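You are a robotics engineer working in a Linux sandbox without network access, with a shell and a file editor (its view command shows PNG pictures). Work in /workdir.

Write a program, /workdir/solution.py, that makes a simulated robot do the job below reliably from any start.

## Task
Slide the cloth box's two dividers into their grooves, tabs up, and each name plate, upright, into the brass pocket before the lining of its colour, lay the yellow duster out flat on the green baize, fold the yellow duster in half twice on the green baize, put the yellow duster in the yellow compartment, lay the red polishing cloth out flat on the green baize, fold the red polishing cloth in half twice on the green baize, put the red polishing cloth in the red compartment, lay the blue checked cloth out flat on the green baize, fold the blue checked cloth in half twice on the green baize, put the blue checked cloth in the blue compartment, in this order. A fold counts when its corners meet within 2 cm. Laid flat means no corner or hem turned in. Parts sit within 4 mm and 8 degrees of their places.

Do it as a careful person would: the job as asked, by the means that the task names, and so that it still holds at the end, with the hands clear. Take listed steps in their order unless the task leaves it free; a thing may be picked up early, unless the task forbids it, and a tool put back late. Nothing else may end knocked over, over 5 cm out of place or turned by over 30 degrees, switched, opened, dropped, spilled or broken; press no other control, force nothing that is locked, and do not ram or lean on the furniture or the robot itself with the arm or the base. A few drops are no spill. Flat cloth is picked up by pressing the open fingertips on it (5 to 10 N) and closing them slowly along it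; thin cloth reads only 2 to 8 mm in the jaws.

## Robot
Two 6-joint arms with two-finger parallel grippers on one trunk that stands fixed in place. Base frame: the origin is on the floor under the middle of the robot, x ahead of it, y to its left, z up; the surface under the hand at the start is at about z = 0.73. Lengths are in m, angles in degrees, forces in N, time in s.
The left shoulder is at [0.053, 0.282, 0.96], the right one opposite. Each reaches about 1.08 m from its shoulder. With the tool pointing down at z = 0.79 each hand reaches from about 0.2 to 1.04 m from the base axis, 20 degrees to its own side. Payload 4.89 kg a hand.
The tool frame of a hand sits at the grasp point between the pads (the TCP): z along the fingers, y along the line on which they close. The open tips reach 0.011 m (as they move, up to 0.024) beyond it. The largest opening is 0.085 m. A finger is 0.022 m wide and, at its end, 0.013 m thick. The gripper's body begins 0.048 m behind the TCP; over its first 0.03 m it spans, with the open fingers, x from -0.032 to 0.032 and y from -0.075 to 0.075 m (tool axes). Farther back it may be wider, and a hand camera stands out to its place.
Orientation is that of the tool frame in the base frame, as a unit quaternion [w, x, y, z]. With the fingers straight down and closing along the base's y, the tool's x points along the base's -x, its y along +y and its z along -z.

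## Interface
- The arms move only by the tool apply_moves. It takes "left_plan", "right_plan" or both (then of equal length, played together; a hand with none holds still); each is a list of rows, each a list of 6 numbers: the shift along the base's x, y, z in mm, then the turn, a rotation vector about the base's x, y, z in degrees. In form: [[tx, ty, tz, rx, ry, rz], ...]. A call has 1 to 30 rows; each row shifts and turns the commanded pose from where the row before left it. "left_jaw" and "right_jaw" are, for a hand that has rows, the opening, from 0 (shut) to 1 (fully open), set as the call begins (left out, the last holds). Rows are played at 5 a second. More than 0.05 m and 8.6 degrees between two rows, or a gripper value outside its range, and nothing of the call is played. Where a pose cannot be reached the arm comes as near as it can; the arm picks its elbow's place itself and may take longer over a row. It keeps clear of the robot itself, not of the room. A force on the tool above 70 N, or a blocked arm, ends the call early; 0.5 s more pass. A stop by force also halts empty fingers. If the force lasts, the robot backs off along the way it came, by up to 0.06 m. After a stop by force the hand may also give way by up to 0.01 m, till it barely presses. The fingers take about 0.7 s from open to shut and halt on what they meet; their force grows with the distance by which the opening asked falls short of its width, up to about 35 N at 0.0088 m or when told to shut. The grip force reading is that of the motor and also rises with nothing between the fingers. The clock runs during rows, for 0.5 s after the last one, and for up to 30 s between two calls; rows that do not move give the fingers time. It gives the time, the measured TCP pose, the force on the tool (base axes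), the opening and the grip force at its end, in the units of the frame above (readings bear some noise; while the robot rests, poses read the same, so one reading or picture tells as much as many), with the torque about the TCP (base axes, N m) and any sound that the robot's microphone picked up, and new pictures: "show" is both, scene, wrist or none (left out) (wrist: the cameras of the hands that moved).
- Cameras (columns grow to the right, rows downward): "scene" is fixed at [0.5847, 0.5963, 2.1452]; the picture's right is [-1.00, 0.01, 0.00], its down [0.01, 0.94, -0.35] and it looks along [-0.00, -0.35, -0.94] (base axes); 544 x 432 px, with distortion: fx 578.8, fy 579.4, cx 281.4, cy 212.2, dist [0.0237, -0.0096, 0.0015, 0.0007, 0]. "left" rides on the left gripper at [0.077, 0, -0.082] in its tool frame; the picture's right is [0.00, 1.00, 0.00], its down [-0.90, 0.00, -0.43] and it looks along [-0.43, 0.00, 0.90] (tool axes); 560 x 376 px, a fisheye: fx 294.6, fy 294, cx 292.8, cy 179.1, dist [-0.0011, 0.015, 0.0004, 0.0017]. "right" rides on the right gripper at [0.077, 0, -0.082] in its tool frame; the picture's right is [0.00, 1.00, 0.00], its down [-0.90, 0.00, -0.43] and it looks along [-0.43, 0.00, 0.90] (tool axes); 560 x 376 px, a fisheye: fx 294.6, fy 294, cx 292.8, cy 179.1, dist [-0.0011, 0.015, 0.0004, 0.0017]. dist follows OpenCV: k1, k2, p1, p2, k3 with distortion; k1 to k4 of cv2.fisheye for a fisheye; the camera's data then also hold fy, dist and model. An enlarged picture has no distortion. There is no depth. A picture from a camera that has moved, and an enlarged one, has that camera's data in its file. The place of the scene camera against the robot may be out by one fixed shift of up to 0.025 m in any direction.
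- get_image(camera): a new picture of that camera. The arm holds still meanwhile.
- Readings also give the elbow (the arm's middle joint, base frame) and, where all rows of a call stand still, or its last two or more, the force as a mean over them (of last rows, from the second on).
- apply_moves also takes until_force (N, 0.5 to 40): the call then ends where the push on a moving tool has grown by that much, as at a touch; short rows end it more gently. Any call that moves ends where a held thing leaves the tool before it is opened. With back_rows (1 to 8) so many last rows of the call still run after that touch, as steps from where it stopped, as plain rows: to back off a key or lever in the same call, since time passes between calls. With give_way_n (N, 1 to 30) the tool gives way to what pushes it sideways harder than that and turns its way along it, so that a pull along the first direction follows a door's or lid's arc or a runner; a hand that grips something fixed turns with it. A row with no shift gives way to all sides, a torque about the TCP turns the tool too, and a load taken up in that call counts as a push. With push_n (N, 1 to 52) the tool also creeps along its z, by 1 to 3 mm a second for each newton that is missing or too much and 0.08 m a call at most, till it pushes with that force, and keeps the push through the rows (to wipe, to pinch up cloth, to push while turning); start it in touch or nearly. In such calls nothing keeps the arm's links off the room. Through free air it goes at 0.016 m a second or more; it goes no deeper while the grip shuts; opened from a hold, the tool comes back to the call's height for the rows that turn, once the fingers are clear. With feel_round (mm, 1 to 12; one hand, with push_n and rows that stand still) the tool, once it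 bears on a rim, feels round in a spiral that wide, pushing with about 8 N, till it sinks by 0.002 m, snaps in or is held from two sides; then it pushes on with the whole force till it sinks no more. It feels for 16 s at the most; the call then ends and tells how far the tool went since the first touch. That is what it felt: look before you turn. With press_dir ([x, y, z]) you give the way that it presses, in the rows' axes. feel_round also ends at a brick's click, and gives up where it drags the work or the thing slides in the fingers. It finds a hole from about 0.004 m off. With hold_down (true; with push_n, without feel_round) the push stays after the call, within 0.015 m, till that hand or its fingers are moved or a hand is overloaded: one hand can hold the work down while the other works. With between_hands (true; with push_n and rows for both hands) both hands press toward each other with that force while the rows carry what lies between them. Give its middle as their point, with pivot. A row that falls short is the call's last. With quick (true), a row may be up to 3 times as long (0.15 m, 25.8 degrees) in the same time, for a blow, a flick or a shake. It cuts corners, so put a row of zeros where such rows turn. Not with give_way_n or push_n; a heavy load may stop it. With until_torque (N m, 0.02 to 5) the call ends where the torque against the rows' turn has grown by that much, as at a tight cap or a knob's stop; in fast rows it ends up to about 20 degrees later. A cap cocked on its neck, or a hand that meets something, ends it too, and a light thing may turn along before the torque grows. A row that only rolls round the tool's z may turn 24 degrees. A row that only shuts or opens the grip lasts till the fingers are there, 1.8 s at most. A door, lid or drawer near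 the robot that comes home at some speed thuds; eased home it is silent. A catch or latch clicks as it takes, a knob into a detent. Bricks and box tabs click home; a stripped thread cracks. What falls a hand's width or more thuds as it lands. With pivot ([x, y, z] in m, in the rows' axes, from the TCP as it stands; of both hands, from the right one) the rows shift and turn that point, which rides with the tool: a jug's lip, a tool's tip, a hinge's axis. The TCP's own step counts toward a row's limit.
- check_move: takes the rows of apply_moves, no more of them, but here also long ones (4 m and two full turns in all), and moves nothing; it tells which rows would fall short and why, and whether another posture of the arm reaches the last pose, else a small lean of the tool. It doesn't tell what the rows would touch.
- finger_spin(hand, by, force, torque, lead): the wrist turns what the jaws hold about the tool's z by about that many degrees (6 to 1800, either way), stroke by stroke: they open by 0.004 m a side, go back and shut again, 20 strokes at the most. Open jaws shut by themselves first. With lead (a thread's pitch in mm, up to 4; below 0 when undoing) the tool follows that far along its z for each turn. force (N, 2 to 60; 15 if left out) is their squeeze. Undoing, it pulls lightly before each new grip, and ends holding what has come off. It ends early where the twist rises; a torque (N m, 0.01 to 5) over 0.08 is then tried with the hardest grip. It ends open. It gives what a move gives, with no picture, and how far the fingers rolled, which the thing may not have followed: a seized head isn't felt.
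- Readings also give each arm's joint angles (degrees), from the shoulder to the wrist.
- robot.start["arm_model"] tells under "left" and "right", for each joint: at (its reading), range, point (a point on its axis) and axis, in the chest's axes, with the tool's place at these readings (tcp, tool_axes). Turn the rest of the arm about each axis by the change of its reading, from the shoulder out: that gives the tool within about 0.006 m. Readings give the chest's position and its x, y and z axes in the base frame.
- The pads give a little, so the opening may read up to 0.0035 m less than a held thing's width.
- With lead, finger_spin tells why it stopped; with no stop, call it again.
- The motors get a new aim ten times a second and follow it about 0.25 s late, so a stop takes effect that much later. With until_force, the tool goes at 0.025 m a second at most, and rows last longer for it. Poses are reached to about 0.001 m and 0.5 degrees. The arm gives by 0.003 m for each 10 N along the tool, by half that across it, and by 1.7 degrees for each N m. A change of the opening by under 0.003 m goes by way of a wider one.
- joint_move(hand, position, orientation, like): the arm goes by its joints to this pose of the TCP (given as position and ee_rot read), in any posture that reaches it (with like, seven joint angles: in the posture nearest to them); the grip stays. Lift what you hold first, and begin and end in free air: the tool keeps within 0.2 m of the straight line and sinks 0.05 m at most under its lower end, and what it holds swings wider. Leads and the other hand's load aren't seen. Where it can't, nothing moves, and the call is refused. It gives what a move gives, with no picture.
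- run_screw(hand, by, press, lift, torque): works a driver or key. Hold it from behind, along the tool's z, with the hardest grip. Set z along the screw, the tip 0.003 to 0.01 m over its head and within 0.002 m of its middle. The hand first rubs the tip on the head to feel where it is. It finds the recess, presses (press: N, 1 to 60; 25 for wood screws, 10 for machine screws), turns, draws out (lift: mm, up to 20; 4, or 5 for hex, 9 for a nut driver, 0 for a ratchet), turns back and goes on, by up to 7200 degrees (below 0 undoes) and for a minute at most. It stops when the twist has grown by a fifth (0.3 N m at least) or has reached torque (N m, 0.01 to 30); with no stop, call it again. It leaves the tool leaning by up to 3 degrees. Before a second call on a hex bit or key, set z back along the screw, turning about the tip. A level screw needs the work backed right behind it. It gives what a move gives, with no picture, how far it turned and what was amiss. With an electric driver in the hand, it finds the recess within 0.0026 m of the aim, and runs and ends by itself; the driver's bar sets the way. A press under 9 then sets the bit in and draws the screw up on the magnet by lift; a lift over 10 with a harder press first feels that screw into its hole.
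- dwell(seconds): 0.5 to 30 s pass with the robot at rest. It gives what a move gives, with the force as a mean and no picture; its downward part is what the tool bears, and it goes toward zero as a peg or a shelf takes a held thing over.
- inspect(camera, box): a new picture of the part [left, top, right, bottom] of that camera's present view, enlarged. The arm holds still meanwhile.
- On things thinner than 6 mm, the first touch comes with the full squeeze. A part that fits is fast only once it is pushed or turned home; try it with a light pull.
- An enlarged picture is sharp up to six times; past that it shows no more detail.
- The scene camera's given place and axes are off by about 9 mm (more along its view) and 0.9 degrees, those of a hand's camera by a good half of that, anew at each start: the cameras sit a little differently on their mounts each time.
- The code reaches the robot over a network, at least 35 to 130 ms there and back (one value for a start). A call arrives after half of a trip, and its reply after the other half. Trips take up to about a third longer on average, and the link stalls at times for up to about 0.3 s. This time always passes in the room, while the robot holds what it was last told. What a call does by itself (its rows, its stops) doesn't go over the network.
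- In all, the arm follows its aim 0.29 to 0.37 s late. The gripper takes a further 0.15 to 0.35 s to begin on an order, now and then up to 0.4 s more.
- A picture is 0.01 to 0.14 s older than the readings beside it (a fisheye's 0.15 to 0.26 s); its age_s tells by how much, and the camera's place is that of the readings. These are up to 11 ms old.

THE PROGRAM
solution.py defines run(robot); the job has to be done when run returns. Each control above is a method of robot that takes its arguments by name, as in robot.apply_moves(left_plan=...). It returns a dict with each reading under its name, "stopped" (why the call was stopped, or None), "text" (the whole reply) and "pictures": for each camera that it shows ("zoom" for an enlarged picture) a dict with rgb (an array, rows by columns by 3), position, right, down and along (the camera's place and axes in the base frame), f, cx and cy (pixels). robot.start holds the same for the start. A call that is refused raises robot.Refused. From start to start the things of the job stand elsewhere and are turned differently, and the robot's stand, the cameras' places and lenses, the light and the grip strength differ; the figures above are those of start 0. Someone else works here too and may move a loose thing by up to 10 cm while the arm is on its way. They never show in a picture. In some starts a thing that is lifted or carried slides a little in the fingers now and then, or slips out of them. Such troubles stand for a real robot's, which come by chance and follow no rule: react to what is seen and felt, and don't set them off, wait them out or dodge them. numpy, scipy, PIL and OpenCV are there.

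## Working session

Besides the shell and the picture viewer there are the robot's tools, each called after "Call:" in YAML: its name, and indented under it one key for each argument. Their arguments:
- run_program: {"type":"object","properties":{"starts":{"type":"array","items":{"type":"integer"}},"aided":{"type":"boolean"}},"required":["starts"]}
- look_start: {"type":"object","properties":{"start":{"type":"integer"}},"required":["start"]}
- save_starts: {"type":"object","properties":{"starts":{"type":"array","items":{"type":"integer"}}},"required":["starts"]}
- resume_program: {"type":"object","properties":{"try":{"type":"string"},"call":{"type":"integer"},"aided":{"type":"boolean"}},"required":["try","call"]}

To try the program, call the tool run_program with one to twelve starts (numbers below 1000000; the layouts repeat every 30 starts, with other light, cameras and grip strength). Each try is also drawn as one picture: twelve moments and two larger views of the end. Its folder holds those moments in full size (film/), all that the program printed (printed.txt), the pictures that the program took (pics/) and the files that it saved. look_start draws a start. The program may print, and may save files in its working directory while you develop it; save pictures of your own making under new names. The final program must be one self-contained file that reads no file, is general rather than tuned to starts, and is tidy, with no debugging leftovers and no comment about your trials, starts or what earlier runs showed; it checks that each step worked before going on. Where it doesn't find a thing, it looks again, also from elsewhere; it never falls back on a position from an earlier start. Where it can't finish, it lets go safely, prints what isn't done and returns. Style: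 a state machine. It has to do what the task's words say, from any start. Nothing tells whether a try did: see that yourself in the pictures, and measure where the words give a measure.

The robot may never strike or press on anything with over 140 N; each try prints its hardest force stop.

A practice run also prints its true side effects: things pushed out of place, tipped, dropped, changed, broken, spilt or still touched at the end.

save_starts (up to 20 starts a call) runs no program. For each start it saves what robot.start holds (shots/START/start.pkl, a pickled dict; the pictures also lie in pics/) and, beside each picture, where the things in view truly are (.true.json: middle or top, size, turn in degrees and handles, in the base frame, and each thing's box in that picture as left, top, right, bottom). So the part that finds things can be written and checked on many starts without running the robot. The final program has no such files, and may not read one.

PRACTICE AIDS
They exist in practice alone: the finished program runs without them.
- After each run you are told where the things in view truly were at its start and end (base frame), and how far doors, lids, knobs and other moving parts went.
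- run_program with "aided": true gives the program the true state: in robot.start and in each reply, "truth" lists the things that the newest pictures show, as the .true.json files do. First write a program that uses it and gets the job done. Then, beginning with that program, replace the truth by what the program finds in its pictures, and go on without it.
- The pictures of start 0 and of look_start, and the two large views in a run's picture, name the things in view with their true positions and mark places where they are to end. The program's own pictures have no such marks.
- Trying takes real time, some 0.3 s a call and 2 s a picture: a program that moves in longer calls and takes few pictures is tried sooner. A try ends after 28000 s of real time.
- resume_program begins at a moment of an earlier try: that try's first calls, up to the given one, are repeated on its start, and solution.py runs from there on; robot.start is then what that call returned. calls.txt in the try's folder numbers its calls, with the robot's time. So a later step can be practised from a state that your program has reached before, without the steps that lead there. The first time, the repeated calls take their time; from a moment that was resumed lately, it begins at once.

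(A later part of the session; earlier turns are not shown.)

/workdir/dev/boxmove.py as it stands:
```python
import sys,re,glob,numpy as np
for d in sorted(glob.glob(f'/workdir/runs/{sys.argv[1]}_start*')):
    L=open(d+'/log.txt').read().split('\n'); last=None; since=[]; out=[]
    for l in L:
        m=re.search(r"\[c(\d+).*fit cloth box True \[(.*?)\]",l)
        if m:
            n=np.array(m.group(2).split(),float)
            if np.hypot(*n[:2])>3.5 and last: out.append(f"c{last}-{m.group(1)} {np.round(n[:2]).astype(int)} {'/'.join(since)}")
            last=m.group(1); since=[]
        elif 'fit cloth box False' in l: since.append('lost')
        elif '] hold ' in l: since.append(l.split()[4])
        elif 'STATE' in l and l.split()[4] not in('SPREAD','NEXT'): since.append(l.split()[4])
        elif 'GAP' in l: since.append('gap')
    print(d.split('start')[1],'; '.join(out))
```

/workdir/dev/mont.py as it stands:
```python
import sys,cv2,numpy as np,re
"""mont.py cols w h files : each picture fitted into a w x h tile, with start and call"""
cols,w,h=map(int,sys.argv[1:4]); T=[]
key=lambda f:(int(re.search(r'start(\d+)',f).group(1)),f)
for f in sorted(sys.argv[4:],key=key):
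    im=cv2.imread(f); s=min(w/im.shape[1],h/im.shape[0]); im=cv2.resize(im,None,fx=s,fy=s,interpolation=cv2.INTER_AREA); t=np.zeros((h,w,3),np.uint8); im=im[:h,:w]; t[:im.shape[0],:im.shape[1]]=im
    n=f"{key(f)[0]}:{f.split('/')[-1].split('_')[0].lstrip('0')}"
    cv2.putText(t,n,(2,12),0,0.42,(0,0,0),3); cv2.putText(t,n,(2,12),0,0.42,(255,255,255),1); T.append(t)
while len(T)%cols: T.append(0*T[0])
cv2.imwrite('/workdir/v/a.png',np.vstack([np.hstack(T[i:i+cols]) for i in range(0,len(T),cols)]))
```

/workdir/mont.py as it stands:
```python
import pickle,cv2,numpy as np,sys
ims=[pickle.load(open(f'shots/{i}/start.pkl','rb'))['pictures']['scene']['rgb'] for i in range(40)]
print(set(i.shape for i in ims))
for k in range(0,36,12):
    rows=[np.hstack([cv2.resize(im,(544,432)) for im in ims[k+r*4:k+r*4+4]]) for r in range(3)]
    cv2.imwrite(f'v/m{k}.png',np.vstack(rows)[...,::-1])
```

Call:
run_program:
  starts: [61,65,66,68,70,73,74,75,78,80,82,83]
  aided: true

```text
start 61: the program ran to its end; ended at 1917 s after 1325 calls; force stops 0; side effects: none; picture: runs/030_start61/film.png
truly, at the start (base frame, m): cloth box middle [0.886, -0.194, 0.755], turned -89.0 degrees; divider middle [0.829, -0.519, 0.768], turned -82.0 degrees; divider middle [0.836, -0.562, 0.768], turned -82.0 degrees; red name plate middle [0.58, -0.53, 0.766], turned -99.0 degrees; yellow name plate middle [0.628, -0.538, 0.766], turned -99.0 degrees; blue name plate middle [0.533, -0.523, 0.766], turned -99.0 degrees; yellow duster middle [0.6, 0.272, 0.746]; green baize top [0.618, -0.11, 0.73], turned -90.0 degrees; yellow compartment top [0.893, -0.193, 0.736], turned -89.0 degrees; red polishing cloth middle [0.848, 0.239, 0.747]; red compartment top [0.89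, -0.017, 0.736], turned -89.0 degrees; blue checked cloth middle [0.639, -0.41, 0.754]; blue compartment top [0.896, -0.369, 0.736], turned -89.0 degrees; plate block middle [0.58, -0.53, 0.74], turned -99.0 degrees; slotted block middle [0.832, -0.541, 0.74], turned -82.0 degrees
truly, at the end (base frame, m): cloth box middle [0.895, -0.194, 0.755], turned -90.0 degrees; divider middle [0.903, -0.283, 0.769], turned -89.0 degrees; divider middle [0.901, -0.106, 0.769], turned -89.0 degrees; red name plate middle [0.8, -0.019, 0.769], turned -90.0 degrees; yellow name plate middle [0.801, -0.196, 0.769], turned -90.0 degrees; blue name plate middle [0.802, -0.371, 0.769], turned -90.0 degrees; yellow duster middle [0.615, -0.105, 0.733]; green baize top [0.618, -0.11, 0.73], turned -90.0 degrees; yellow compartment top [0.902, -0.194, 0.736], turned -90.0 degrees; red polishing cloth middle [0.848, 0.239, 0.747]; red compartment top [0.901, -0.018, 0.736], turned -90.0 degrees; blue checked cloth middle [0.639, -0.41, 0.754]; blue compartment top [0.904, -0.37, 0.736], turned -90.0 degrees; slotted block middle [0.833, -0.543, 0.74], turned -82.0 degrees; plate block middle [0.578, -0.53, 0.74], turned -98.0 degrees
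FETCH: the heap was not caught
STOW: the yellow duster does not lie well in its compartment
STOW: the yellow duster does not lie well in its compartment

start 65: the program ran to its end; ended at 1930 s after 1414 calls; force stops 0; side effects: none; picture: runs/030_start65/film.png
truly, at the start (base frame, m): cloth box middle [0.784, -0.007, 0.755], turned -91.0 degrees; divider middle [0.705, -0.34, 0.768], turned -92.0 degrees; divider middle [0.703, -0.384, 0.768], turned -92.0 degrees; red name plate middle [0.499, -0.309, 0.766], turned -89.0 degrees; yellow name plate middle [0.547, -0.308, 0.766], turned -89.0 degrees; blue name plate middle [0.451, -0.31, 0.766], turned -89.0 degrees; yellow duster middle [0.498, 0.48, 0.745]; green baize top [0.518, 0.09, 0.73], turned -90.0 degrees; yellow compartment top [0.791, -0.007, 0.736], turned -91.0 degrees; red polishing cloth middle [0.77, 0.473, 0.746]; red compartment top [0.795, 0.169, 0.736], turned -91.0 degrees; blue checked cloth middle [0.514, -0.196, 0.75]; blue compartment top [0.786, -0.183, 0.736], turned -91.0 degrees; plate block middle [0.499, -0.309, 0.74], turned -89.0 degrees; slotted block middle [0.704, -0.362, 0.74], turned -92.0 degrees
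truly, at the end (base frame, m): cloth box middle [0.792, -0.007, 0.755], turned -91.0 degrees; divider middle [0.797, -0.095, 0.769], turned -91.0 degrees; divider middle [0.8, 0.081, 0.769], turned -91.0 degrees; red name plate middle [0.701, 0.171, 0.769], turned -91.0 degrees; yellow name plate middle [0.698, -0.005, 0.769], turned -91.0 degrees; blue name plate middle [0.693, -0.181, 0.769], turned -91.0 degrees; yellow duster middle [0.816, -0.007, 0.743]; green baize top [0.518, 0.09, 0.73], turned -90.0 degrees; yellow compartment top [0.799, -0.007, 0.736], turned -91.0 degrees; red polishing cloth middle [0.81, 0.161, 0.745]; red compartment top [0.803, 0.169, 0.736], turned -91.0 degrees; blue checked cloth middle [0.514, -0.196, 0.75]; blue compartment top [0.795, -0.183, 0.736], turned -91.0 degrees; slotted block middle [0.704, -0.362, 0.74], turned -92.0 degrees; plate block middle [0.499, -0.309, 0.74], turned -89.0 degrees
truly, parts that move: door lever turns from 0 (shut) to 40 (open) degrees: -0 at the start, -0 to -0 on the way, -0 at the end
STOW: the yellow duster does not lie well in its compartment
STOW: the cloth's edge was not caught
FETCH: the heap was not caught
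STOW: the red compartment was not made out
STOW: the red compartment was not made out

start 66: the program ran to its end; ended at 1911 s after 1406 calls; force stops 0; side effects: none; picture: runs/030_start66/film.png
truly, at the start (base frame, m): cloth box middle [0.785, -0.163, 0.755], turned -91.0 degrees; divider middle [0.698, -0.486, 0.768], turned -84.0 degrees; divider middle [0.703, -0.529, 0.768], turned -84.0 degrees; red name plate middle [0.508, -0.443, 0.766], turned -92.0 degrees; yellow name plate middle [0.556, -0.445, 0.766], turned -92.0 degrees; blue name plate middle [0.462, -0.441, 0.766], turned -92.0 degrees; yellow duster middle [0.527, 0.243, 0.747]; green baize top [0.518, -0.06, 0.73], turned -90.0 degrees; yellow compartment top [0.792, -0.163, 0.736], turned -91.0 degrees; red polishing cloth middle [0.765, 0.269, 0.747]; red compartment top [0.794, 0.013, 0.736], turned -91.0 degrees; blue checked cloth middle [0.52, -0.345, 0.753]; blue compartment top [0.791, -0.339, 0.736], turned -91.0 degrees; slotted block middle [0.7, -0.507, 0.74], turned -84.0 degrees; plate block middle [0.508, -0.443, 0.74], turned -92.0 degrees
truly, at the end (base frame, m): cloth box middle [0.797, -0.159, 0.755], turned -90.0 degrees; divider middle [0.803, -0.247, 0.769], turned -90.0 degrees; divider middle [0.804, -0.07, 0.769], turned -90.0 degrees; red name plate middle [0.702, 0.017, 0.769], turned -90.0 degrees; yellow name plate middle [0.702, -0.159, 0.769], turned -90.0 degrees; blue name plate middle [0.702, -0.334, 0.769], turned -90.0 degrees; yellow duster middle [0.808, -0.158, 0.747]; green baize top [0.518, -0.06, 0.73], turned -90.0 degrees; yellow compartment top [0.804, -0.159, 0.736], turned -90.0 degrees; red polishing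 cloth middle [0.816, 0.024, 0.744]; red compartment top [0.803, 0.017, 0.736], turned -90.0 degrees; blue checked cloth middle [0.512, -0.067, 0.732]; blue compartment top [0.804, -0.335, 0.736], turned -90.0 degrees; plate block middle [0.508, -0.443, 0.74], turned -92.0 degrees
truly, parts that move: door lever turns from 0 (shut) to 40 (open) degrees: -0 at the start, -0 to -0 on the way, -0 at the end
INSERT: the red name plate did not go in
STOW: the red polishing cloth does not lie well in its compartment
STOW: the blue compartment was not made out
STOW: the cloth box was not found

start 68: the program ran to its end; ended at 1912 s after 1312 calls; force stops 0; side effects: none; picture: runs/030_start68/film.png
truly, at the start (base frame, m): cloth box middle [0.783, 0.0, 0.755], turned -90.0 degrees; divider middle [0.656, -0.317, 0.768], turned -92.0 degrees; divider middle [0.654, -0.361, 0.768], turned -92.0 degrees; red name plate middle [0.458, -0.347, 0.766], turned -102.0 degrees; yellow name plate middle [0.505, -0.357, 0.766], turned -102.0 degrees; blue name plate middle [0.411, -0.337, 0.766], turned -102.0 degrees; yellow duster middle [0.481, 0.491, 0.748]; green baize top [0.518, 0.09, 0.73], turned -90.0 degrees; yellow compartment top [0.79, 0.0, 0.736], turned -90.0 degrees; red polishing cloth middle [0.741, 0.401, 0.746]; red compartment top [0.79, 0.176, 0.736], turned -90.0 degrees; blue checked cloth middle [0.541, -0.172, 0.748]; blue compartment top [0.79, -0.176, 0.736], turned -90.0 degrees; slotted block middle [0.655, -0.339, 0.74], turned -92.0 degrees; plate block middle [0.458, -0.347, 0.74], turned -102.0 degrees
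truly, at the end (base frame, m): cloth box middle [0.795, 0.001, 0.755], turned -90.0 degrees; divider middle [0.802, -0.087, 0.769], turned -90.0 degrees; divider middle [0.801, 0.089, 0.769], turned -90.0 degrees; red name plate middle [0.7, 0.177, 0.769], turned -90.0 degrees; yellow name plate middle [0.701, 0.001, 0.769], turned -90.0 degrees; blue name plate middle [0.701, -0.175, 0.769], turned -90.0 degrees; yellow duster middle [0.801, -0.003, 0.745]; green baize top [0.518, 0.09, 0.73], turned -90.0 degrees; yellow compartment top [0.802, 0.001, 0.736], turned -90.0 degrees; red polishing cloth middle [0.527, 0.083, 0.732]; red compartment top [0.801, 0.177, 0.736], turned -90.0 degrees; blue checked cloth middle [0.537, -0.173, 0.746]; blue compartment top [0.802, -0.175, 0.736], turned -90.0 degrees; slotted block middle [0.655, -0.339, 0.74], turned -92.0 degrees; plate block middle [0.456, -0.347, 0.74], turned -103.0 degrees
truly, parts that move: door lever turns from 0 (shut) to 40 (open) degrees: -0 at the start, -0 to -0 on the way, -0 at the end
INSERT: the red name plate did not go in
SPREAD: the cloth was not caught by both hands
STOW: the yellow duster does not lie well in its compartment
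STOW: the yellow duster does not lie well in its compartment
STOW: the yellow duster does not lie well in its compartment

start 70: the program ran to its end; ended at 1750 s after 1253 calls; force stops 0; side effects: none; picture: runs/030_start70/film.png
truly, at the start (base frame, m): cloth box middle [0.789, 0.031, 0.755], turned -89.0 degrees; divider middle [0.656, -0.28, 0.768], turned -93.0 degrees; divider middle [0.654, -0.324, 0.768], turned -93.0 degrees; red name plate middle [0.438, -0.361, 0.766], turned -88.0 degrees; yellow name plate middle [0.486, -0.359, 0.766], turned -88.0 degrees; blue name plate middle [0.39, -0.363, 0.766], turned -88.0 degrees; yellow duster middle [0.462, 0.444, 0.746]; green baize top [0.517, 0.09, 0.73], turned -90.0 degrees; yellow compartment top [0.796, 0.031, 0.736], turned -89.0 degrees; red polishing cloth middle [0.778, 0.483, 0.745]; red compartment top [0.793, 0.207, 0.736], turned -89.0 degrees; blue checked cloth middle [0.499, -0.184, 0.746]; blue compartment top [0.799, -0.145, 0.736], turned -89.0 degrees; slotted block middle [0.655, -0.302, 0.74], turned -93.0 degrees; plate block middle [0.438, -0.361, 0.74], turned -88.0 degrees; door lever middle [0.922, 0.812, 1.021], turned to -0.0 degrees (shut 0.0, open 40.0)
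truly, at the end (base frame, m): cloth box middle [0.794, 0.032, 0.755], turned -90.0 degrees; divider middle [0.801, -0.056, 0.769], turned -90.0 degrees; divider middle [0.801, 0.12, 0.769], turned -90.0 degrees; red name plate middle [0.7, 0.207, 0.769], turned -90.0 degrees; yellow name plate middle [0.699, 0.031, 0.769], turned -90.0 degrees; blue name plate middle [0.698, -0.145, 0.769], turned -90.0 degrees; yellow duster middle [0.802, 0.03, 0.744]; green baize top [0.517, 0.09, 0.73], turned -90.0 degrees; yellow compartment top [0.801, 0.032, 0.736], turned -90.0 degrees; red polishing cloth middle [0.81, 0.205, 0.745]; red compartment top [0.801, 0.208, 0.736], turned -90.0 degrees; blue checked cloth middle [0.799, -0.144, 0.743]; blue compartment top [0.8, -0.144, 0.736], turned -90.0 degrees; plate block middle [0.438, -0.361, 0.74], turned -88.0 degrees; slotted block middle [0.655, -0.303, 0.74], turned -94.0 degrees
truly, parts that move: door lever turns from 0 (shut) to 40 (open) degrees: -0 at the start, -0 to -0 on the way, -0 at the end
STOW: the red polishing cloth does not lie well in its compartment
STOW: the cloth's edge was not caught
SPREAD: the cloth was not caught by both hands

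start 73: the program ran to its end; ended at 1903 s after 1319 calls; force stops 0; side effects: none; picture: runs/030_start73/film.png
truly, at the start (base frame, m): cloth box middle [0.881, -0.099, 0.755], turned -89.0 degrees; divider middle [0.835, -0.447, 0.768], turned -91.0 degrees; divider middle [0.834, -0.491, 0.768], turned -91.0 degrees; red name plate middle [0.599, -0.395, 0.766], turned -104.0 degrees; yellow name plate middle [0.646, -0.406, 0.766], turned -104.0 degrees; blue name plate middle [0.553, -0.384, 0.766], turned -104.0 degrees; yellow duster middle [0.574, 0.331, 0.747]; green baize top [0.618, -0.01, 0.73], turned -90.0 degrees; yellow compartment top [0.888, -0.098, 0.736], turned -89.0 degrees; red polishing cloth middle [0.835, 0.371, 0.745]; red compartment top [0.883, 0.078, 0.736], turned -89.0 degrees; blue checked cloth middle [0.641, -0.282, 0.746]; blue compartment top [0.892, -0.274, 0.736], turned -89.0 degrees; plate block middle [0.599, -0.395, 0.74], turned -104.0 degrees; slotted block middle [0.834, -0.469, 0.74], turned -91.0 degrees
truly, at the end (base frame, m): cloth box middle [0.882, -0.1, 0.755], turned -87.0 degrees; divider middle [0.884, -0.011, 0.769], turned -87.0 degrees; divider middle [0.892, -0.187, 0.769], turned -87.0 degrees; red name plate middle [0.78, 0.072, 0.769], turned -87.0 degrees; yellow name plate middle [0.788, -0.104, 0.769], turned -87.0 degrees; blue name plate middle [0.794, -0.279, 0.769], turned -87.0 degrees; yellow duster middle [0.89, -0.091, 0.744]; green baize top [0.618, -0.01, 0.73], turned -90.0 degrees; yellow compartment top [0.889, -0.099, 0.736], turned -87.0 degrees; red polishing cloth middle [0.631, -0.033, 0.733]; red compartment top [0.881, 0.077, 0.736],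 turned -87.0 degrees; blue checked cloth middle [0.641, -0.282, 0.746]; blue compartment top [0.896, -0.275, 0.736], turned -87.0 degrees; plate block middle [0.599, -0.395, 0.74], turned -104.0 degrees; slotted block middle [0.834, -0.469, 0.74], turned -91.0 degrees
truly, parts that move: door lever turns from 0 (shut) to 40 (open) degrees: -0 at the start, -0 to -0 on the way, -0 at the end
FOLD_TWICE: the cloth's edge was not caught
SPREAD: the left hand did not get where it was sent

start 74: the program ran to its end; ended at 1907 s after 1265 calls; force stops 0; side effects: none; picture: runs/030_start74/film.png
truly, at the start (base frame, m): cloth box middle [0.827, -0.247, 0.755], turned -91.0 degrees; divider middle [0.716, -0.577, 0.768], turned -96.0 degrees; divider middle [0.712, -0.62, 0.768], turned -96.0 degrees; red name plate middle [0.503, -0.548, 0.766], turned -76.0 degrees; yellow name plate middle [0.55, -0.536, 0.766], turned -76.0 degrees; blue name plate middle [0.457, -0.56, 0.766], turned -76.0 degrees; yellow duster middle [0.532, 0.234, 0.747]; green baize top [0.568, -0.16, 0.73], turned -90.0 degrees; yellow compartment top [0.833, -0.247, 0.736], turned -91.0 degrees; red polishing cloth middle [0.804, 0.148, 0.745]; red compartment top [0.836, -0.072, 0.736], turned -91.0 degrees; blue checked cloth middle [0.557, -0.436, 0.745]; blue compartment top [0.83, -0.423, 0.736], turned -91.0 degrees; plate block middle [0.503, -0.548, 0.74], turned -76.0 degrees; slotted block middle [0.714, -0.598, 0.74], turned -96.0 degrees
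truly, at the end (base frame, m): cloth box middle [0.842, -0.247, 0.755], turned -91.0 degrees; divider middle [0.847, -0.335, 0.769], turned -91.0 degrees; divider middle [0.85, -0.159, 0.769], turned -91.0 degrees; red name plate middle [0.752, -0.069, 0.769], turned -91.0 degrees; yellow name plate middle [0.748, -0.245, 0.769], turned -91.0 degrees; blue name plate middle [0.744, -0.422, 0.769], turned -91.0 degrees; yellow duster middle [0.849, -0.24, 0.746]; green baize top [0.568, -0.16, 0.73], turned -90.0 degrees; yellow compartment top [0.849, -0.248, 0.736], turned -91.0 degrees; red polishing cloth middle [0.575, -0.158, 0.733]; red compartment top [0.853, -0.072, 0.736], turned -91.0 degrees; blue checked cloth middle [0.557, -0.436, 0.744]; blue compartment top [0.846, -0.424, 0.736], turned -91.0 degrees; plate block middle [0.501, -0.548, 0.74], turned -76.0 degrees; slotted block middle [0.714, -0.598, 0.74], turned -96.0 degrees
truly, parts that move: door lever turns from 0 (shut) to 40 (open) degrees: -0 at the start, -0 to -0 on the way, -0 at the end
STOW: the red compartment was not made out

start 75: the program ran to its end; ended at 1935 s after 1374 calls; force stops 0; side effects: none; picture: runs/030_start75/film.png
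truly, at the start (base frame, m): cloth box middle [0.786, -0.1, 0.755], turned -90.0 degrees; divider middle [0.692, -0.438, 0.768], turned -85.0 degrees; divider middle [0.696, -0.482, 0.768], turned -85.0 degrees; red name plate middle [0.491, -0.411, 0.766], turned -85.0 degrees; yellow name plate middle [0.539, -0.407, 0.766], turned -85.0 degrees; blue name plate middle [0.443, -0.415, 0.766], turned -85.0 degrees; yellow duster middle [0.459, 0.358, 0.746]; green baize top [0.518, -0.01, 0.73], turned -90.0 degrees; yellow compartment top [0.792, -0.1, 0.736], turned -90.0 degrees; red polishing cloth middle [0.779, 0.318, 0.745]; red compartment top [0.792, 0.076, 0.736], turned -90.0 degrees; blue checked cloth middle [0.537, -0.286, 0.746]; blue compartment top [0.793, -0.276, 0.736], turned -90.0 degrees; slotted block middle [0.694, -0.46, 0.74], turned -85.0 degrees; plate block middle [0.491, -0.411, 0.74], turned -85.0 degrees
truly, at the end (base frame, m): cloth box middle [0.794, -0.099, 0.755], turned -90.0 degrees; divider middle [0.801, -0.188, 0.769], turned -90.0 degrees; divider middle [0.802, -0.011, 0.769], turned -90.0 degrees; red name plate middle [0.701, 0.077, 0.769], turned -90.0 degrees; yellow name plate middle [0.699, -0.098, 0.769], turned -90.0 degrees; blue name plate middle [0.697, -0.274, 0.769], turned -91.0 degrees; yellow duster middle [0.596, -0.023, 0.733]; green baize top [0.518, -0.01, 0.73], turned -90.0 degrees; yellow compartment top [0.801, -0.099, 0.736], turned -90.0 degrees; red polishing cloth middle [0.779, 0.318, 0.745]; red compartment top [0.803, 0.077, 0.736], turned -90.0 degrees; blue checked cloth middle [0.537, -0.287, 0.745]; blue compartment top [0.8, -0.275, 0.736], turned -90.0 degrees; plate block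 middle [0.492, -0.411, 0.74], turned -86.0 degrees
INSERT: the red name plate did not go in
FOLD_TWICE: the cloth's edge was not caught
STOW: the yellow duster does not lie well in its compartment
STOW: the cloth's edge was not caught

start 78: the program ran to its end; ended at 1573 s after 1097 calls; force stops 0; side effects: none; picture: runs/030_start78/film.png
truly, at the start (base frame, m): cloth box middle [0.886, -0.092, 0.755], turned -91.0 degrees; divider middle [0.796, -0.434, 0.768], turned -82.0 degrees; divider middle [0.802, -0.477, 0.768], turned -82.0 degrees; red name plate middle [0.582, -0.428, 0.766], turned -78.0 degrees; yellow name plate middle [0.629, -0.418, 0.766], turned -78.0 degrees; blue name plate middle [0.535, -0.438, 0.766], turned -78.0 degrees; yellow duster middle [0.599, 0.364, 0.745]; green baize top [0.617, -0.01, 0.73], turned -90.0 degrees; yellow compartment top [0.892, -0.092, 0.736], turned -91.0 degrees; red polishing cloth middle [0.838, 0.369, 0.746]; red compartment top [0.896, 0.084, 0.736], turned -91.0 degrees; blue checked cloth middle [0.65, -0.326, 0.745]; blue compartment top [0.889, -0.268, 0.736], turned -91.0 degrees; plate block middle [0.582, -0.428, 0.74], turned -78.0 degrees; slotted block middle [0.799, -0.456, 0.74], turned -82.0 degrees
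truly, at the end (base frame, m): cloth box middle [0.892, -0.093, 0.755], turned -91.0 degrees; divider middle [0.901, -0.005, 0.769], turned -91.0 degrees; divider middle [0.897, -0.181, 0.769], turned -91.0 degrees; red name plate middle [0.801, 0.084, 0.769], turned -91.0 degrees; yellow name plate middle [0.798, -0.091, 0.769], turned -91.0 degrees; blue name plate middle [0.794, -0.267, 0.769], turned -91.0 degrees; yellow duster middle [0.904, -0.092, 0.744]; green baize top [0.617, -0.01, 0.73], turned -90.0 degrees; yellow compartment top [0.899, -0.093, 0.736], turned -91.0 degrees; red polishing cloth middle [0.911, 0.088, 0.743]; red compartment top [0.902, 0.083, 0.736], turned -91.0 degrees; blue checked cloth middle [0.905, -0.282, 0.744]; blue compartment top [0.896, -0.269, 0.736], turned -91.0 degrees; plate block middle [0.581, -0.429, 0.74], turned -78.0 degrees; slotted block middle [0.8, -0.456, 0.74], turned -83.0 degrees
truly, parts that move: door lever turns from 0 (shut) to 40 (open) degrees: -0 at the start, -0 to -0 on the way, -0 at the end
STOW: the yellow duster does not lie well in its compartment
SPREAD: the cloth did not come taut between the hands
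SPREAD: the cloth was not caught by both hands

start 80: the program ran to its end; ended at 1730 s after 1202 calls; force stops 0; side effects: none; picture: runs/030_start80/film.png
truly, at the start (base frame, m): cloth box middle [0.884, -0.1, 0.755], turned -92.0 degrees; divider middle [0.802, -0.428, 0.768], turned -92.0 degrees; divider middle [0.801, -0.472, 0.768], turned -92.0 degrees; red name plate middle [0.601, -0.444, 0.766], turned -94.0 degrees; yellow name plate middle [0.649, -0.447, 0.766], turned -94.0 degrees; blue name plate middle [0.554, -0.441, 0.766], turned -94.0 degrees; yellow duster middle [0.556, 0.335, 0.745]; green baize top [0.618, -0.01, 0.73], turned -90.0 degrees; yellow compartment top [0.891, -0.1, 0.736], turned -92.0 degrees; red polishing cloth middle [0.863, 0.335, 0.749]; red compartment top [0.895, 0.076, 0.736], turned -92.0 degrees; blue checked cloth middle [0.616, -0.322, 0.747]; blue compartment top [0.886, -0.276, 0.736], turned -92.0 degrees; plate block middle [0.601, -0.444, 0.74], turned -94.0 degrees; slotted block middle [0.802, -0.45, 0.74], turned -92.0 degrees
truly, at the end (base frame, m): cloth box middle [0.885, -0.103, 0.755], turned -92.0 degrees; divider middle [0.889, -0.191, 0.769], turned -92.0 degrees; divider middle [0.895, -0.016, 0.769], turned -92.0 degrees; red name plate middle [0.797, 0.076, 0.769], turned -92.0 degrees; yellow name plate middle [0.79, -0.099, 0.769], turned -92.0 degrees; blue name plate middle [0.784, -0.276, 0.769], turned -92.0 degrees; yellow duster middle [0.873, -0.111, 0.746]; green baize top [0.618, -0.01, 0.73], turned -90.0 degrees; yellow compartment top [0.892, -0.103, 0.736], turned -92.0 degrees; red polishing cloth middle [0.908, 0.074, 0.746]; red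 compartment top [0.898, 0.073, 0.736], turned -92.0 degrees; blue checked cloth middle [0.897, -0.28, 0.744]; blue compartment top [0.886, -0.279, 0.736], turned -92.0 degrees; plate block middle [0.6, -0.444, 0.74], turned -93.0 degrees; slotted block middle [0.801, -0.454, 0.74], turned -92.0 degrees
truly, parts that move: door lever turns from 0 (shut) to 40 (open) degrees: -0 at the start, -0 to -0 on the way, -0 at the end
INSERT: the second divider did not go in
SPREAD: the cloth was not caught by both hands

start 82: the program ran to its end; ended at 1909 s after 1359 calls; force stops 0; side effects: none; picture: runs/030_start82/film.png
truly, at the start (base frame, m): cloth box middle [0.782, -0.131, 0.755], turned -92.0 degrees; divider middle [0.663, -0.459, 0.768], turned -93.0 degrees; divider middle [0.661, -0.503, 0.768], turned -93.0 degrees; red name plate middle [0.454, -0.485, 0.766], turned -75.0 degrees; yellow name plate middle [0.5, -0.472, 0.766], turned -75.0 degrees; blue name plate middle [0.407, -0.497, 0.766], turned -75.0 degrees; yellow duster middle [0.504, 0.33, 0.743]; green baize top [0.518, -0.06, 0.73], turned -90.0 degrees; yellow compartment top [0.788, -0.131, 0.736], turned -92.0 degrees; red polishing cloth middle [0.753, 0.325, 0.746]; red compartment top [0.796, 0.045, 0.736], turned -92.0 degrees; blue checked cloth middle [0.496, -0.359, 0.744]; blue compartment top [0.781, -0.307, 0.736], turned -92.0 degrees; slotted block middle [0.662, -0.481, 0.74], turned -93.0 degrees; plate block middle [0.454, -0.485, 0.74], turned -75.0 degrees
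truly, at the end (base frame, m): cloth box middle [0.785, -0.132, 0.755], turned -93.0 degrees; divider middle [0.788, -0.22, 0.769], turned -93.0 degrees; divider middle [0.796, -0.045, 0.769], turned -93.0 degrees; red name plate middle [0.699, 0.049, 0.769], turned -93.0 degrees; yellow name plate middle [0.69, -0.127, 0.769], turned -93.0 degrees; blue name plate middle [0.681, -0.304, 0.769], turned -93.0 degrees; yellow duster middle [0.797, -0.126, 0.743]; green baize top [0.518, -0.06, 0.73], turned -90.0 degrees; yellow compartment top [0.792, -0.132, 0.736], turned -93.0 degrees; red polishing cloth middle [0.801, 0.058, 0.743]; red compartment top [0.8, 0.043, 0.736], turned -93.0 degrees; blue checked cloth middle [0.507, -0.068, 0.732]; blue compartment top [0.784, -0.308, 0.736], turned -93.0 degrees; plate block middle [0.452, -0.485, 0.74], turned -75.0 degrees; slotted block middle [0.662, -0.482, 0.74], turned -93.0 degrees
truly, parts that move: door lever turns from 0 (shut) to 40 (open) degrees: -0 at the start, -0 to -0 on the way, -0 at the end
INSERT: the second divider did not go in
FOLD_TWICE: the cloth's edge was not caught
SPREAD: the cloth was not caught by both hands
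STOW: the cloth box was not found
STOW: the cloth box was not found

start 83: the program ran to its end; ended at 1822 s after 1303 calls; force stops 0; side effects: none; picture: runs/030_start83/film.png
truly, at the start (base frame, m): cloth box middle [0.774, -0.131, 0.755], turned -92.0 degrees; divider middle [0.669, -0.477, 0.768], turned -103.0 degrees; divider middle [0.659, -0.52, 0.768], turned -103.0 degrees; red name plate middle [0.462, -0.498, 0.766], turned -80.0 degrees; yellow name plate middle [0.509, -0.489, 0.766], turned -80.0 degrees; blue name plate middle [0.415, -0.506, 0.766], turned -80.0 degrees; yellow duster middle [0.524, 0.267, 0.748]; green baize top [0.518, -0.06, 0.73], turned -90.0 degrees; yellow compartment top [0.78, -0.132, 0.736], turned -92.0 degrees; red polishing cloth middle [0.769, 0.327, 0.744]; red compartment top [0.787, 0.044, 0.736], turned -92.0 degrees; blue checked cloth middle [0.5, -0.318, 0.745]; blue compartment top [0.774, -0.307, 0.736], turned -92.0 degrees; slotted block middle [0.664, -0.498, 0.74], turned -103.0 degrees; plate block middle [0.462, -0.498, 0.74], turned -80.0 degrees
truly, at the end (base frame, m): cloth box middle [0.796, -0.113, 0.755], turned -90.0 degrees; divider middle [0.802, -0.201, 0.769], turned -90.0 degrees; divider middle [0.804, -0.025, 0.769], turned -90.0 degrees; red name plate middle [0.701, 0.064, 0.769], turned -90.0 degrees; yellow name plate middle [0.7, -0.113, 0.769], turned -90.0 degrees; blue name plate middle [0.699, -0.289, 0.769], turned -90.0 degrees; yellow duster middle [0.8, -0.111, 0.743]; green baize top [0.518, -0.06, 0.73], turned -90.0 degrees; yellow compartment top [0.803, -0.113, 0.736], turned -90.0 degrees; red polishing cloth middle [0.813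, 0.069, 0.744]; red compartment top [0.804, 0.063, 0.736], turned -90.0 degrees; blue checked cloth middle [0.781, -0.305, 0.741]; blue compartment top [0.802, -0.289, 0.736], turned -90.0 degrees; plate block middle [0.458, -0.498, 0.74], turned -80.0 degrees; slotted block middle [0.664, -0.498, 0.74], turned -103.0 degrees
truly, parts that move: door lever turns from 0 (shut) to 40 (open) degrees: -0 at the start, -0 to -0 on the way, -0 at the end
FOLD_TWICE: the cloth's edge was not caught
STOW: the cloth box was not found
FETCH: the right hand did not get where it was sent
FETCH: the right hand did not get where it was sent
FETCH: the right hand did not get where it was sent
FETCH: the right hand did not get where it was sent
```

```bash
cd /workdir; python3 dev/sumc.py 030 2>&1 | sed -E 's/SEATED [a-z ]+-?0\.[0-9]*//g; s/E\[0\.[0-9]*/E/g; s/STOWED@[0-9]+ //g' | cut -c1-1100; grep -l BUG runs/030*/log.txt; python3 dev/boxmove.py 030 | cut -c1-300
```

```text
61 (t1917 r5861)      
   YELLOW@242 F !c175:FETCH heap was not caught! F le si E FLAT@370 g1=9 g1=8 w3.7 g2=17 g2=16 g2=11 w3.6 g3=58 !c334:STOW yellow duster does not lie well in it! F sp le le he he he he FLAT@724 g1=21 g1=16 g1=8 w8.3 w7.0 w5.8 g2=10 g2=11 w6.4 g3=3 !c587:STOW yellow duster does not lie well in it! F sp le sp sp sp le le sp sp sp he he E E E si he si he E E he he si E E he he si E he he he he he he
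65 (t1930 r5797)      
   YELLOW@240 F le he he E FLAT@369 g1=12 g1=5 w4.7 g2=11 g2=9 w8.7 w3.9 g3=13 g3=22 !c344:STOW yellow duster does not lie well in it! F sp le si he E FLAT@673 g1=20 g1=17 g1=8 w2.8 g2=16 g2=12 w9.9 w9.5 w8.7 !c553:STOW cloth's edge was not caught! F le sp le sp sp le he E E E he he E FLAT@1129 g1=9 g1=10 w6.2 g2=12 g2=11 w9.0 w6.0 g3=2 
   RED@1261 F !c856:FETCH heap was not caught! F le he E E E he E E FLAT@1474 g1=10 g1=12 w6.3 g2=15 g2=11 w3.4 !c1075:STOW red compartment was not made out! F le sp le he he he E FLAT@1812 g1=9 w4.0 g2=10 g2=8 w3.5 !c1285:STOW red compartment was not made out!
66 (t1911 r5964)    !c134:INSERT red name plate did not go in!   
   YELLOW@265 F sp le he E E E he E FLAT@469 g1=6 w3.7 g2=11 g2=6 w8.2 w5.9 g3=4 
   RED@590 F he he E FLAT@698 g1=5 w4.3 g2=16 g2=6 w3.5 g3=17 g3=74 !c543:STOW red polishing cloth does not lie well! F sp si he E FLAT@948 g1=13 g1=10 w5.5 g2=13 g2=12 w4.4 g3=4 
   BLUE@1066 F le he FLAT@1149 g1=4 w2.8 g2=8 w5.3 !c898:STOW blue compartment was not made out! F sp sp le he E FLAT@1494 g1=9 w2.7 g2=9 g2=12 w4.2 !c1107:STOW cloth box was not found! F he sp le si si he he E
68 (t1912 r6115)    !c129:INSERT red name plate did not go in!   
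   YELLOW@272 F he !c199:SPREAD cloth was not caught by both hands! he sp le si he E FLAT@493 g1=15 g1=13 w3.4 g2=23 g2=14 w8.5 w4.4 g3=30 !c400:STOW yellow duster does not lie well in it! F sp sp le he he E FLAT@830 g1=7 w4.4 g2=21 g2=7 w6.1 g3=3 !c591:STOW yellow duster does not lie well in it! F le sp le sp le sp he he he E FLAT@1236 g1=8 w4.4 g2=12 g2=9 w3.5 g3=2 !c840:STOW yellow duster does not lie well in it! F he he E E FLAT@1516 g1=9 w3.1 g2=16 g2=11 w4.6 g3=3 
   RED@1631 F le sp sp sp le he E he he E
70 (t1750 r5674)      
   YELLOW@256 F sp le he he E E FLAT@447 g1=12 g1=6 w7.0 w3.8 g2=14 g2=11 w3.5 g3=3 
   RED@584 F le he E E FLAT@704 g1=9 w4.7 g2=15 g2=9 w6.8 w3.2 g3=81 !c538:STOW red polishing cloth does not lie well! F sp le le he E FLAT@982 g1=8 w5.9 g2=15 g2=9 w4.7 g3=1 
   BLUE@1087 F le he E E E he E FLAT@1259 g1=10 g1=5 w3.1 g2=9 w8.7 w8.4 w9.5 !c906:STOW cloth's edge was not caught! F le sp le !c957:SPREAD cloth was not caught by both hands! sp le he he he E E FLAT@1644 g1=7 w2.5 g2=9 w2.7 g3=6 
   []@1747
73 (t1903 r5532)      
   YELLOW@258 F sp le le sp sp le si si E he E E he FLAT@623 g1=14 g1=14 g1=38 g1=8 w8.6 w7.9 w8.7 !c472:FOLD_TWICE cloth's edge was not caught! he le he !c515:SPREAD left hand did not get where it was ! le he he E E he E he E he he E he E E E he E E E he FLAT@1329 g1=11 g1=4 w3.4 g2=13 g2=6 w3.5 g3=3 
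   RED@1450 F sp le sp le si he E E he he he he si he E
74 (t1907 r5864)      
   YELLOW@252 F sp le sp le he he E E E he E FLAT@545 g1=10 g1=9 w7.6 w4.3 g2=12 g2=11 w3.4 g3=9 
   RED@693 F le he he E FLAT@831 g1=9 g1=4 w3.1 g2=63 le sp he he FLAT@1024 g1=14 g1=6 w4.0 g2=14 g2=9 w3.6 !c726:STOW red compartment was not made out! F le sp sp le le he he he he he he he si he si si he he si he si he
75 (t1934 r6020)    !c128:INSERT red name plate did not go in!   
   YELLOW@263 F le le si he E E E si E E FLAT@518 g1=7 w8.3 w10.5 w8.4 !c390:FOLD_TWICE cloth's edge was not caught! he he he E FLAT@718 g1=5 w4.4 g2=8 w8.0 w9.3 w3.4 g3=12 g3=50 !c562:STOW yellow duster does not lie well in it! F le sp sp sp le sp sp sp le sp sp le he E E E he he he E FLAT@1404 g1=6 w8.6 w9.0 w4.5 g2=21 g2=11 w10.0 w9.7 w10.0 !c1006:STOW cloth's edge was not caught! F le sp sp sp le si FLAT@1734 g1=60 he he he E E FLAT@1894 g1=12 g1=5
78 (t1573 r4617)      
   YELLOW@260 F he he FLAT@354 g1=5 w3.6 g2=22 g2=10 w4.1 g3=46 g3=31 g3=31 g3=32 !c317:STOW yellow duster does not lie well in it! F le sp he E FLAT@614 g1=17 g1=9 w3.3 g2=13 g2=12 w4.2 g3=11 
   RED@735 F le he he FLAT@853 g1=5 w4.8 g2=9 w10.4 w3.3 g3=8 
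   BLUE@970 F le he !c662:SPREAD cloth did not come taut between han! sp le !c689:SPREAD cloth was not caught by both hands! le sp sp he E he E E E he he he E FLAT@1418 g1=14 g1=17 g1=7 w2.2 g2=8 w8.7 w8.4 w4.0 g3=2 
   []@1570
80 (t1730 r5046)  !c85:INSERT second divider did not go in!     
   YELLOW@282 F le he E he E FLAT@440 g1=8 w5.7 g2=7 w3.6 g3=18 g3=8 
   RED@554 F sp he he he FLAT@712 g1=10 g1=7 w3.8 g2=12 g2=15 w4.5 g3=0 
   BLUE@835 F le he FLAT@934 g1=14 g1=8 w3.0 g2=75 le sp sp he E E he E he he !c819:SPREAD cloth was not caught by both hands! he E E E he he E E E he he E E FLAT@1596 g1=15 g1=5 w2.6 g2=14 g2=10 w3.3 g3=7 
   []@1727
82 (t1909 r5979)  !c80:INSERT second divider did not go in!     
   YELLOW@268 F le he E E E he E E FLAT@464 g1=8 w8.8 w9.9 w8.8 !c363:FOLD_TWICE cloth's edge was not caught! he le he he he he E FLAT@747 g1=6 w6.3 g2=7 w10.4 w4.5 g3=11 
   RED@862 F he FLAT@927 g1=4 w9.8 w6.5 g2=25 g2=10 w7.2 w6.2 g3=16 g3=2 
   BLUE@1074 F sp sp le !c757:SPREAD cloth was not caught by both hands! le he he E FLAT@1287 g1=9 g1=6 w3.9 g2=16 g2=11 w8.7 w2.9 !c960:STOW cloth box was not found! F he he FLAT@1555 g1=7 w3.2 g2=16 g2=10 w3.8 !c1122:STOW cloth box was not found! F sp sp le he E
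83 (t1822 r5634)      
   YELLOW@244 F sp le sp le si E FLAT@409 g1=19 g1=13 w6.5 g2=20 g2=11 w3.8 g3=10 
   RED@532 F sp le le he he FLAT@697 g1=16 g1=9 w9.2 w9.8 w8.3 !c506:FOLD_TWICE cloth's edge was not caught! he le si he he FLAT@923 g1=12 g1=11 w3.1 g2=23 g2=12 w4.2 g3=8 
   BLUE@1044 F he le he E FLAT@1182 g1=6 w8.1 w8.4 w3.9 g2=9 w9.1 w3.5 !c891:STOW cloth box was not found! F !c910:FETCH right hand did not get where it was ! F !c919:FETCH right hand did not get where it was ! F !c928:FETCH right hand did not get where it was ! F !c937:FETCH right hand did not get where it was ! F sp le le he he E FLAT@1664 g1=12 g1=4 w3.1 g2=20 g2=19 g2=17 w3.2 g3=21 g3=16 g3=12 
   []@1819
61 c211-231 [-1  6] side
65 c392-411 [0 6] side
66 c214-233 [0 8] leg; c812-838 [ 2 10] lost/lost; c848-862 [ 4 -8] lost/lost/lost/lost; c862-874 [ 2 11] lost/lost; c884-898 [ 3 -8] lost/lost/lost/lost; c1057-1083 [ 2 10] lost/lost; c1083-1140 [-3 -3] lost/lost/lost/lost/lost/lost/lost/lost/lost/RECOVER/FETCH
68 c768-788 [0 5] FOLD_ONCE; c879-898 [0 5] hem
70 c220-240 [0 4] hem
73 c1000-1020 [-1  4] side; c1067-1087 [  0 -11] hem
74 c886-906 [0 5] hem; c945-964 [0 6] hem
75 c220-240 [0 6] side
78 c510-530 [0 6] hem
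80 c506-510 [3 3] gap/STOW; c525-547 [-3 -2] gap/FETCH; c761-781 [0 4] hem
82 c898-936 [-4 12] lost/lost; c946-956 [0 4] lost; c1072-1098 [0 8] lost/lost; c1108-1118 [0 8] lost
83 c829-867 [  1 -15] lost/lost; c867-970 [-4  3] lost/lost/lost/lost/lost/lost/lost/RECOVER/FETCH/RECOVER/FETCH/RECOVER/FETCH/RECOVER/FETCH/RECOVER/FETCH/lost/lost
```

```bash
cd /workdir; python3 dev/mont.py 9 170 170 runs/030_start*/dbg/*stowed*; grep -h GAP3 runs/030_start{61,68}/log.txt | cut -c1-150
```

```text
[c334 t501 r883] GAP3 0.0579 [0.0536 0.0218] False [0.1795 0.1894] 0.019585280000000087 [ 0.0091 -0.0239]
[c587 t888 r2001] GAP3 0.0032 [0.003 0.001] False [0.1517 0.1553] 0.020691200000000062 [0.0144 0.0142]
[c400 t632 r1262] GAP3 0.0304 [ 0.0161 -0.0259] True [0.1512 0.1656] 0.01971519999999999 [0.0143 0.0096]
[c591 t944 r2201] GAP3 0.003 [ 0.0015 -0.0026] False [0.1629 0.1817] 0.020892480000000015 [ 0.0143 -0.0192]
[c840 t1352 r3994] GAP3 0.002 [0.0002 0.002 ] False [0.163 0.164] 0.018063040000000037 [ 0.0087 -0.0277]
[c1019 t1631 r5239] GAP3 0.0034 [-0.0012 -0.0032] True [0.141 0.147] 0.017666560000000008 [ 0.0016 -0.0064]
```

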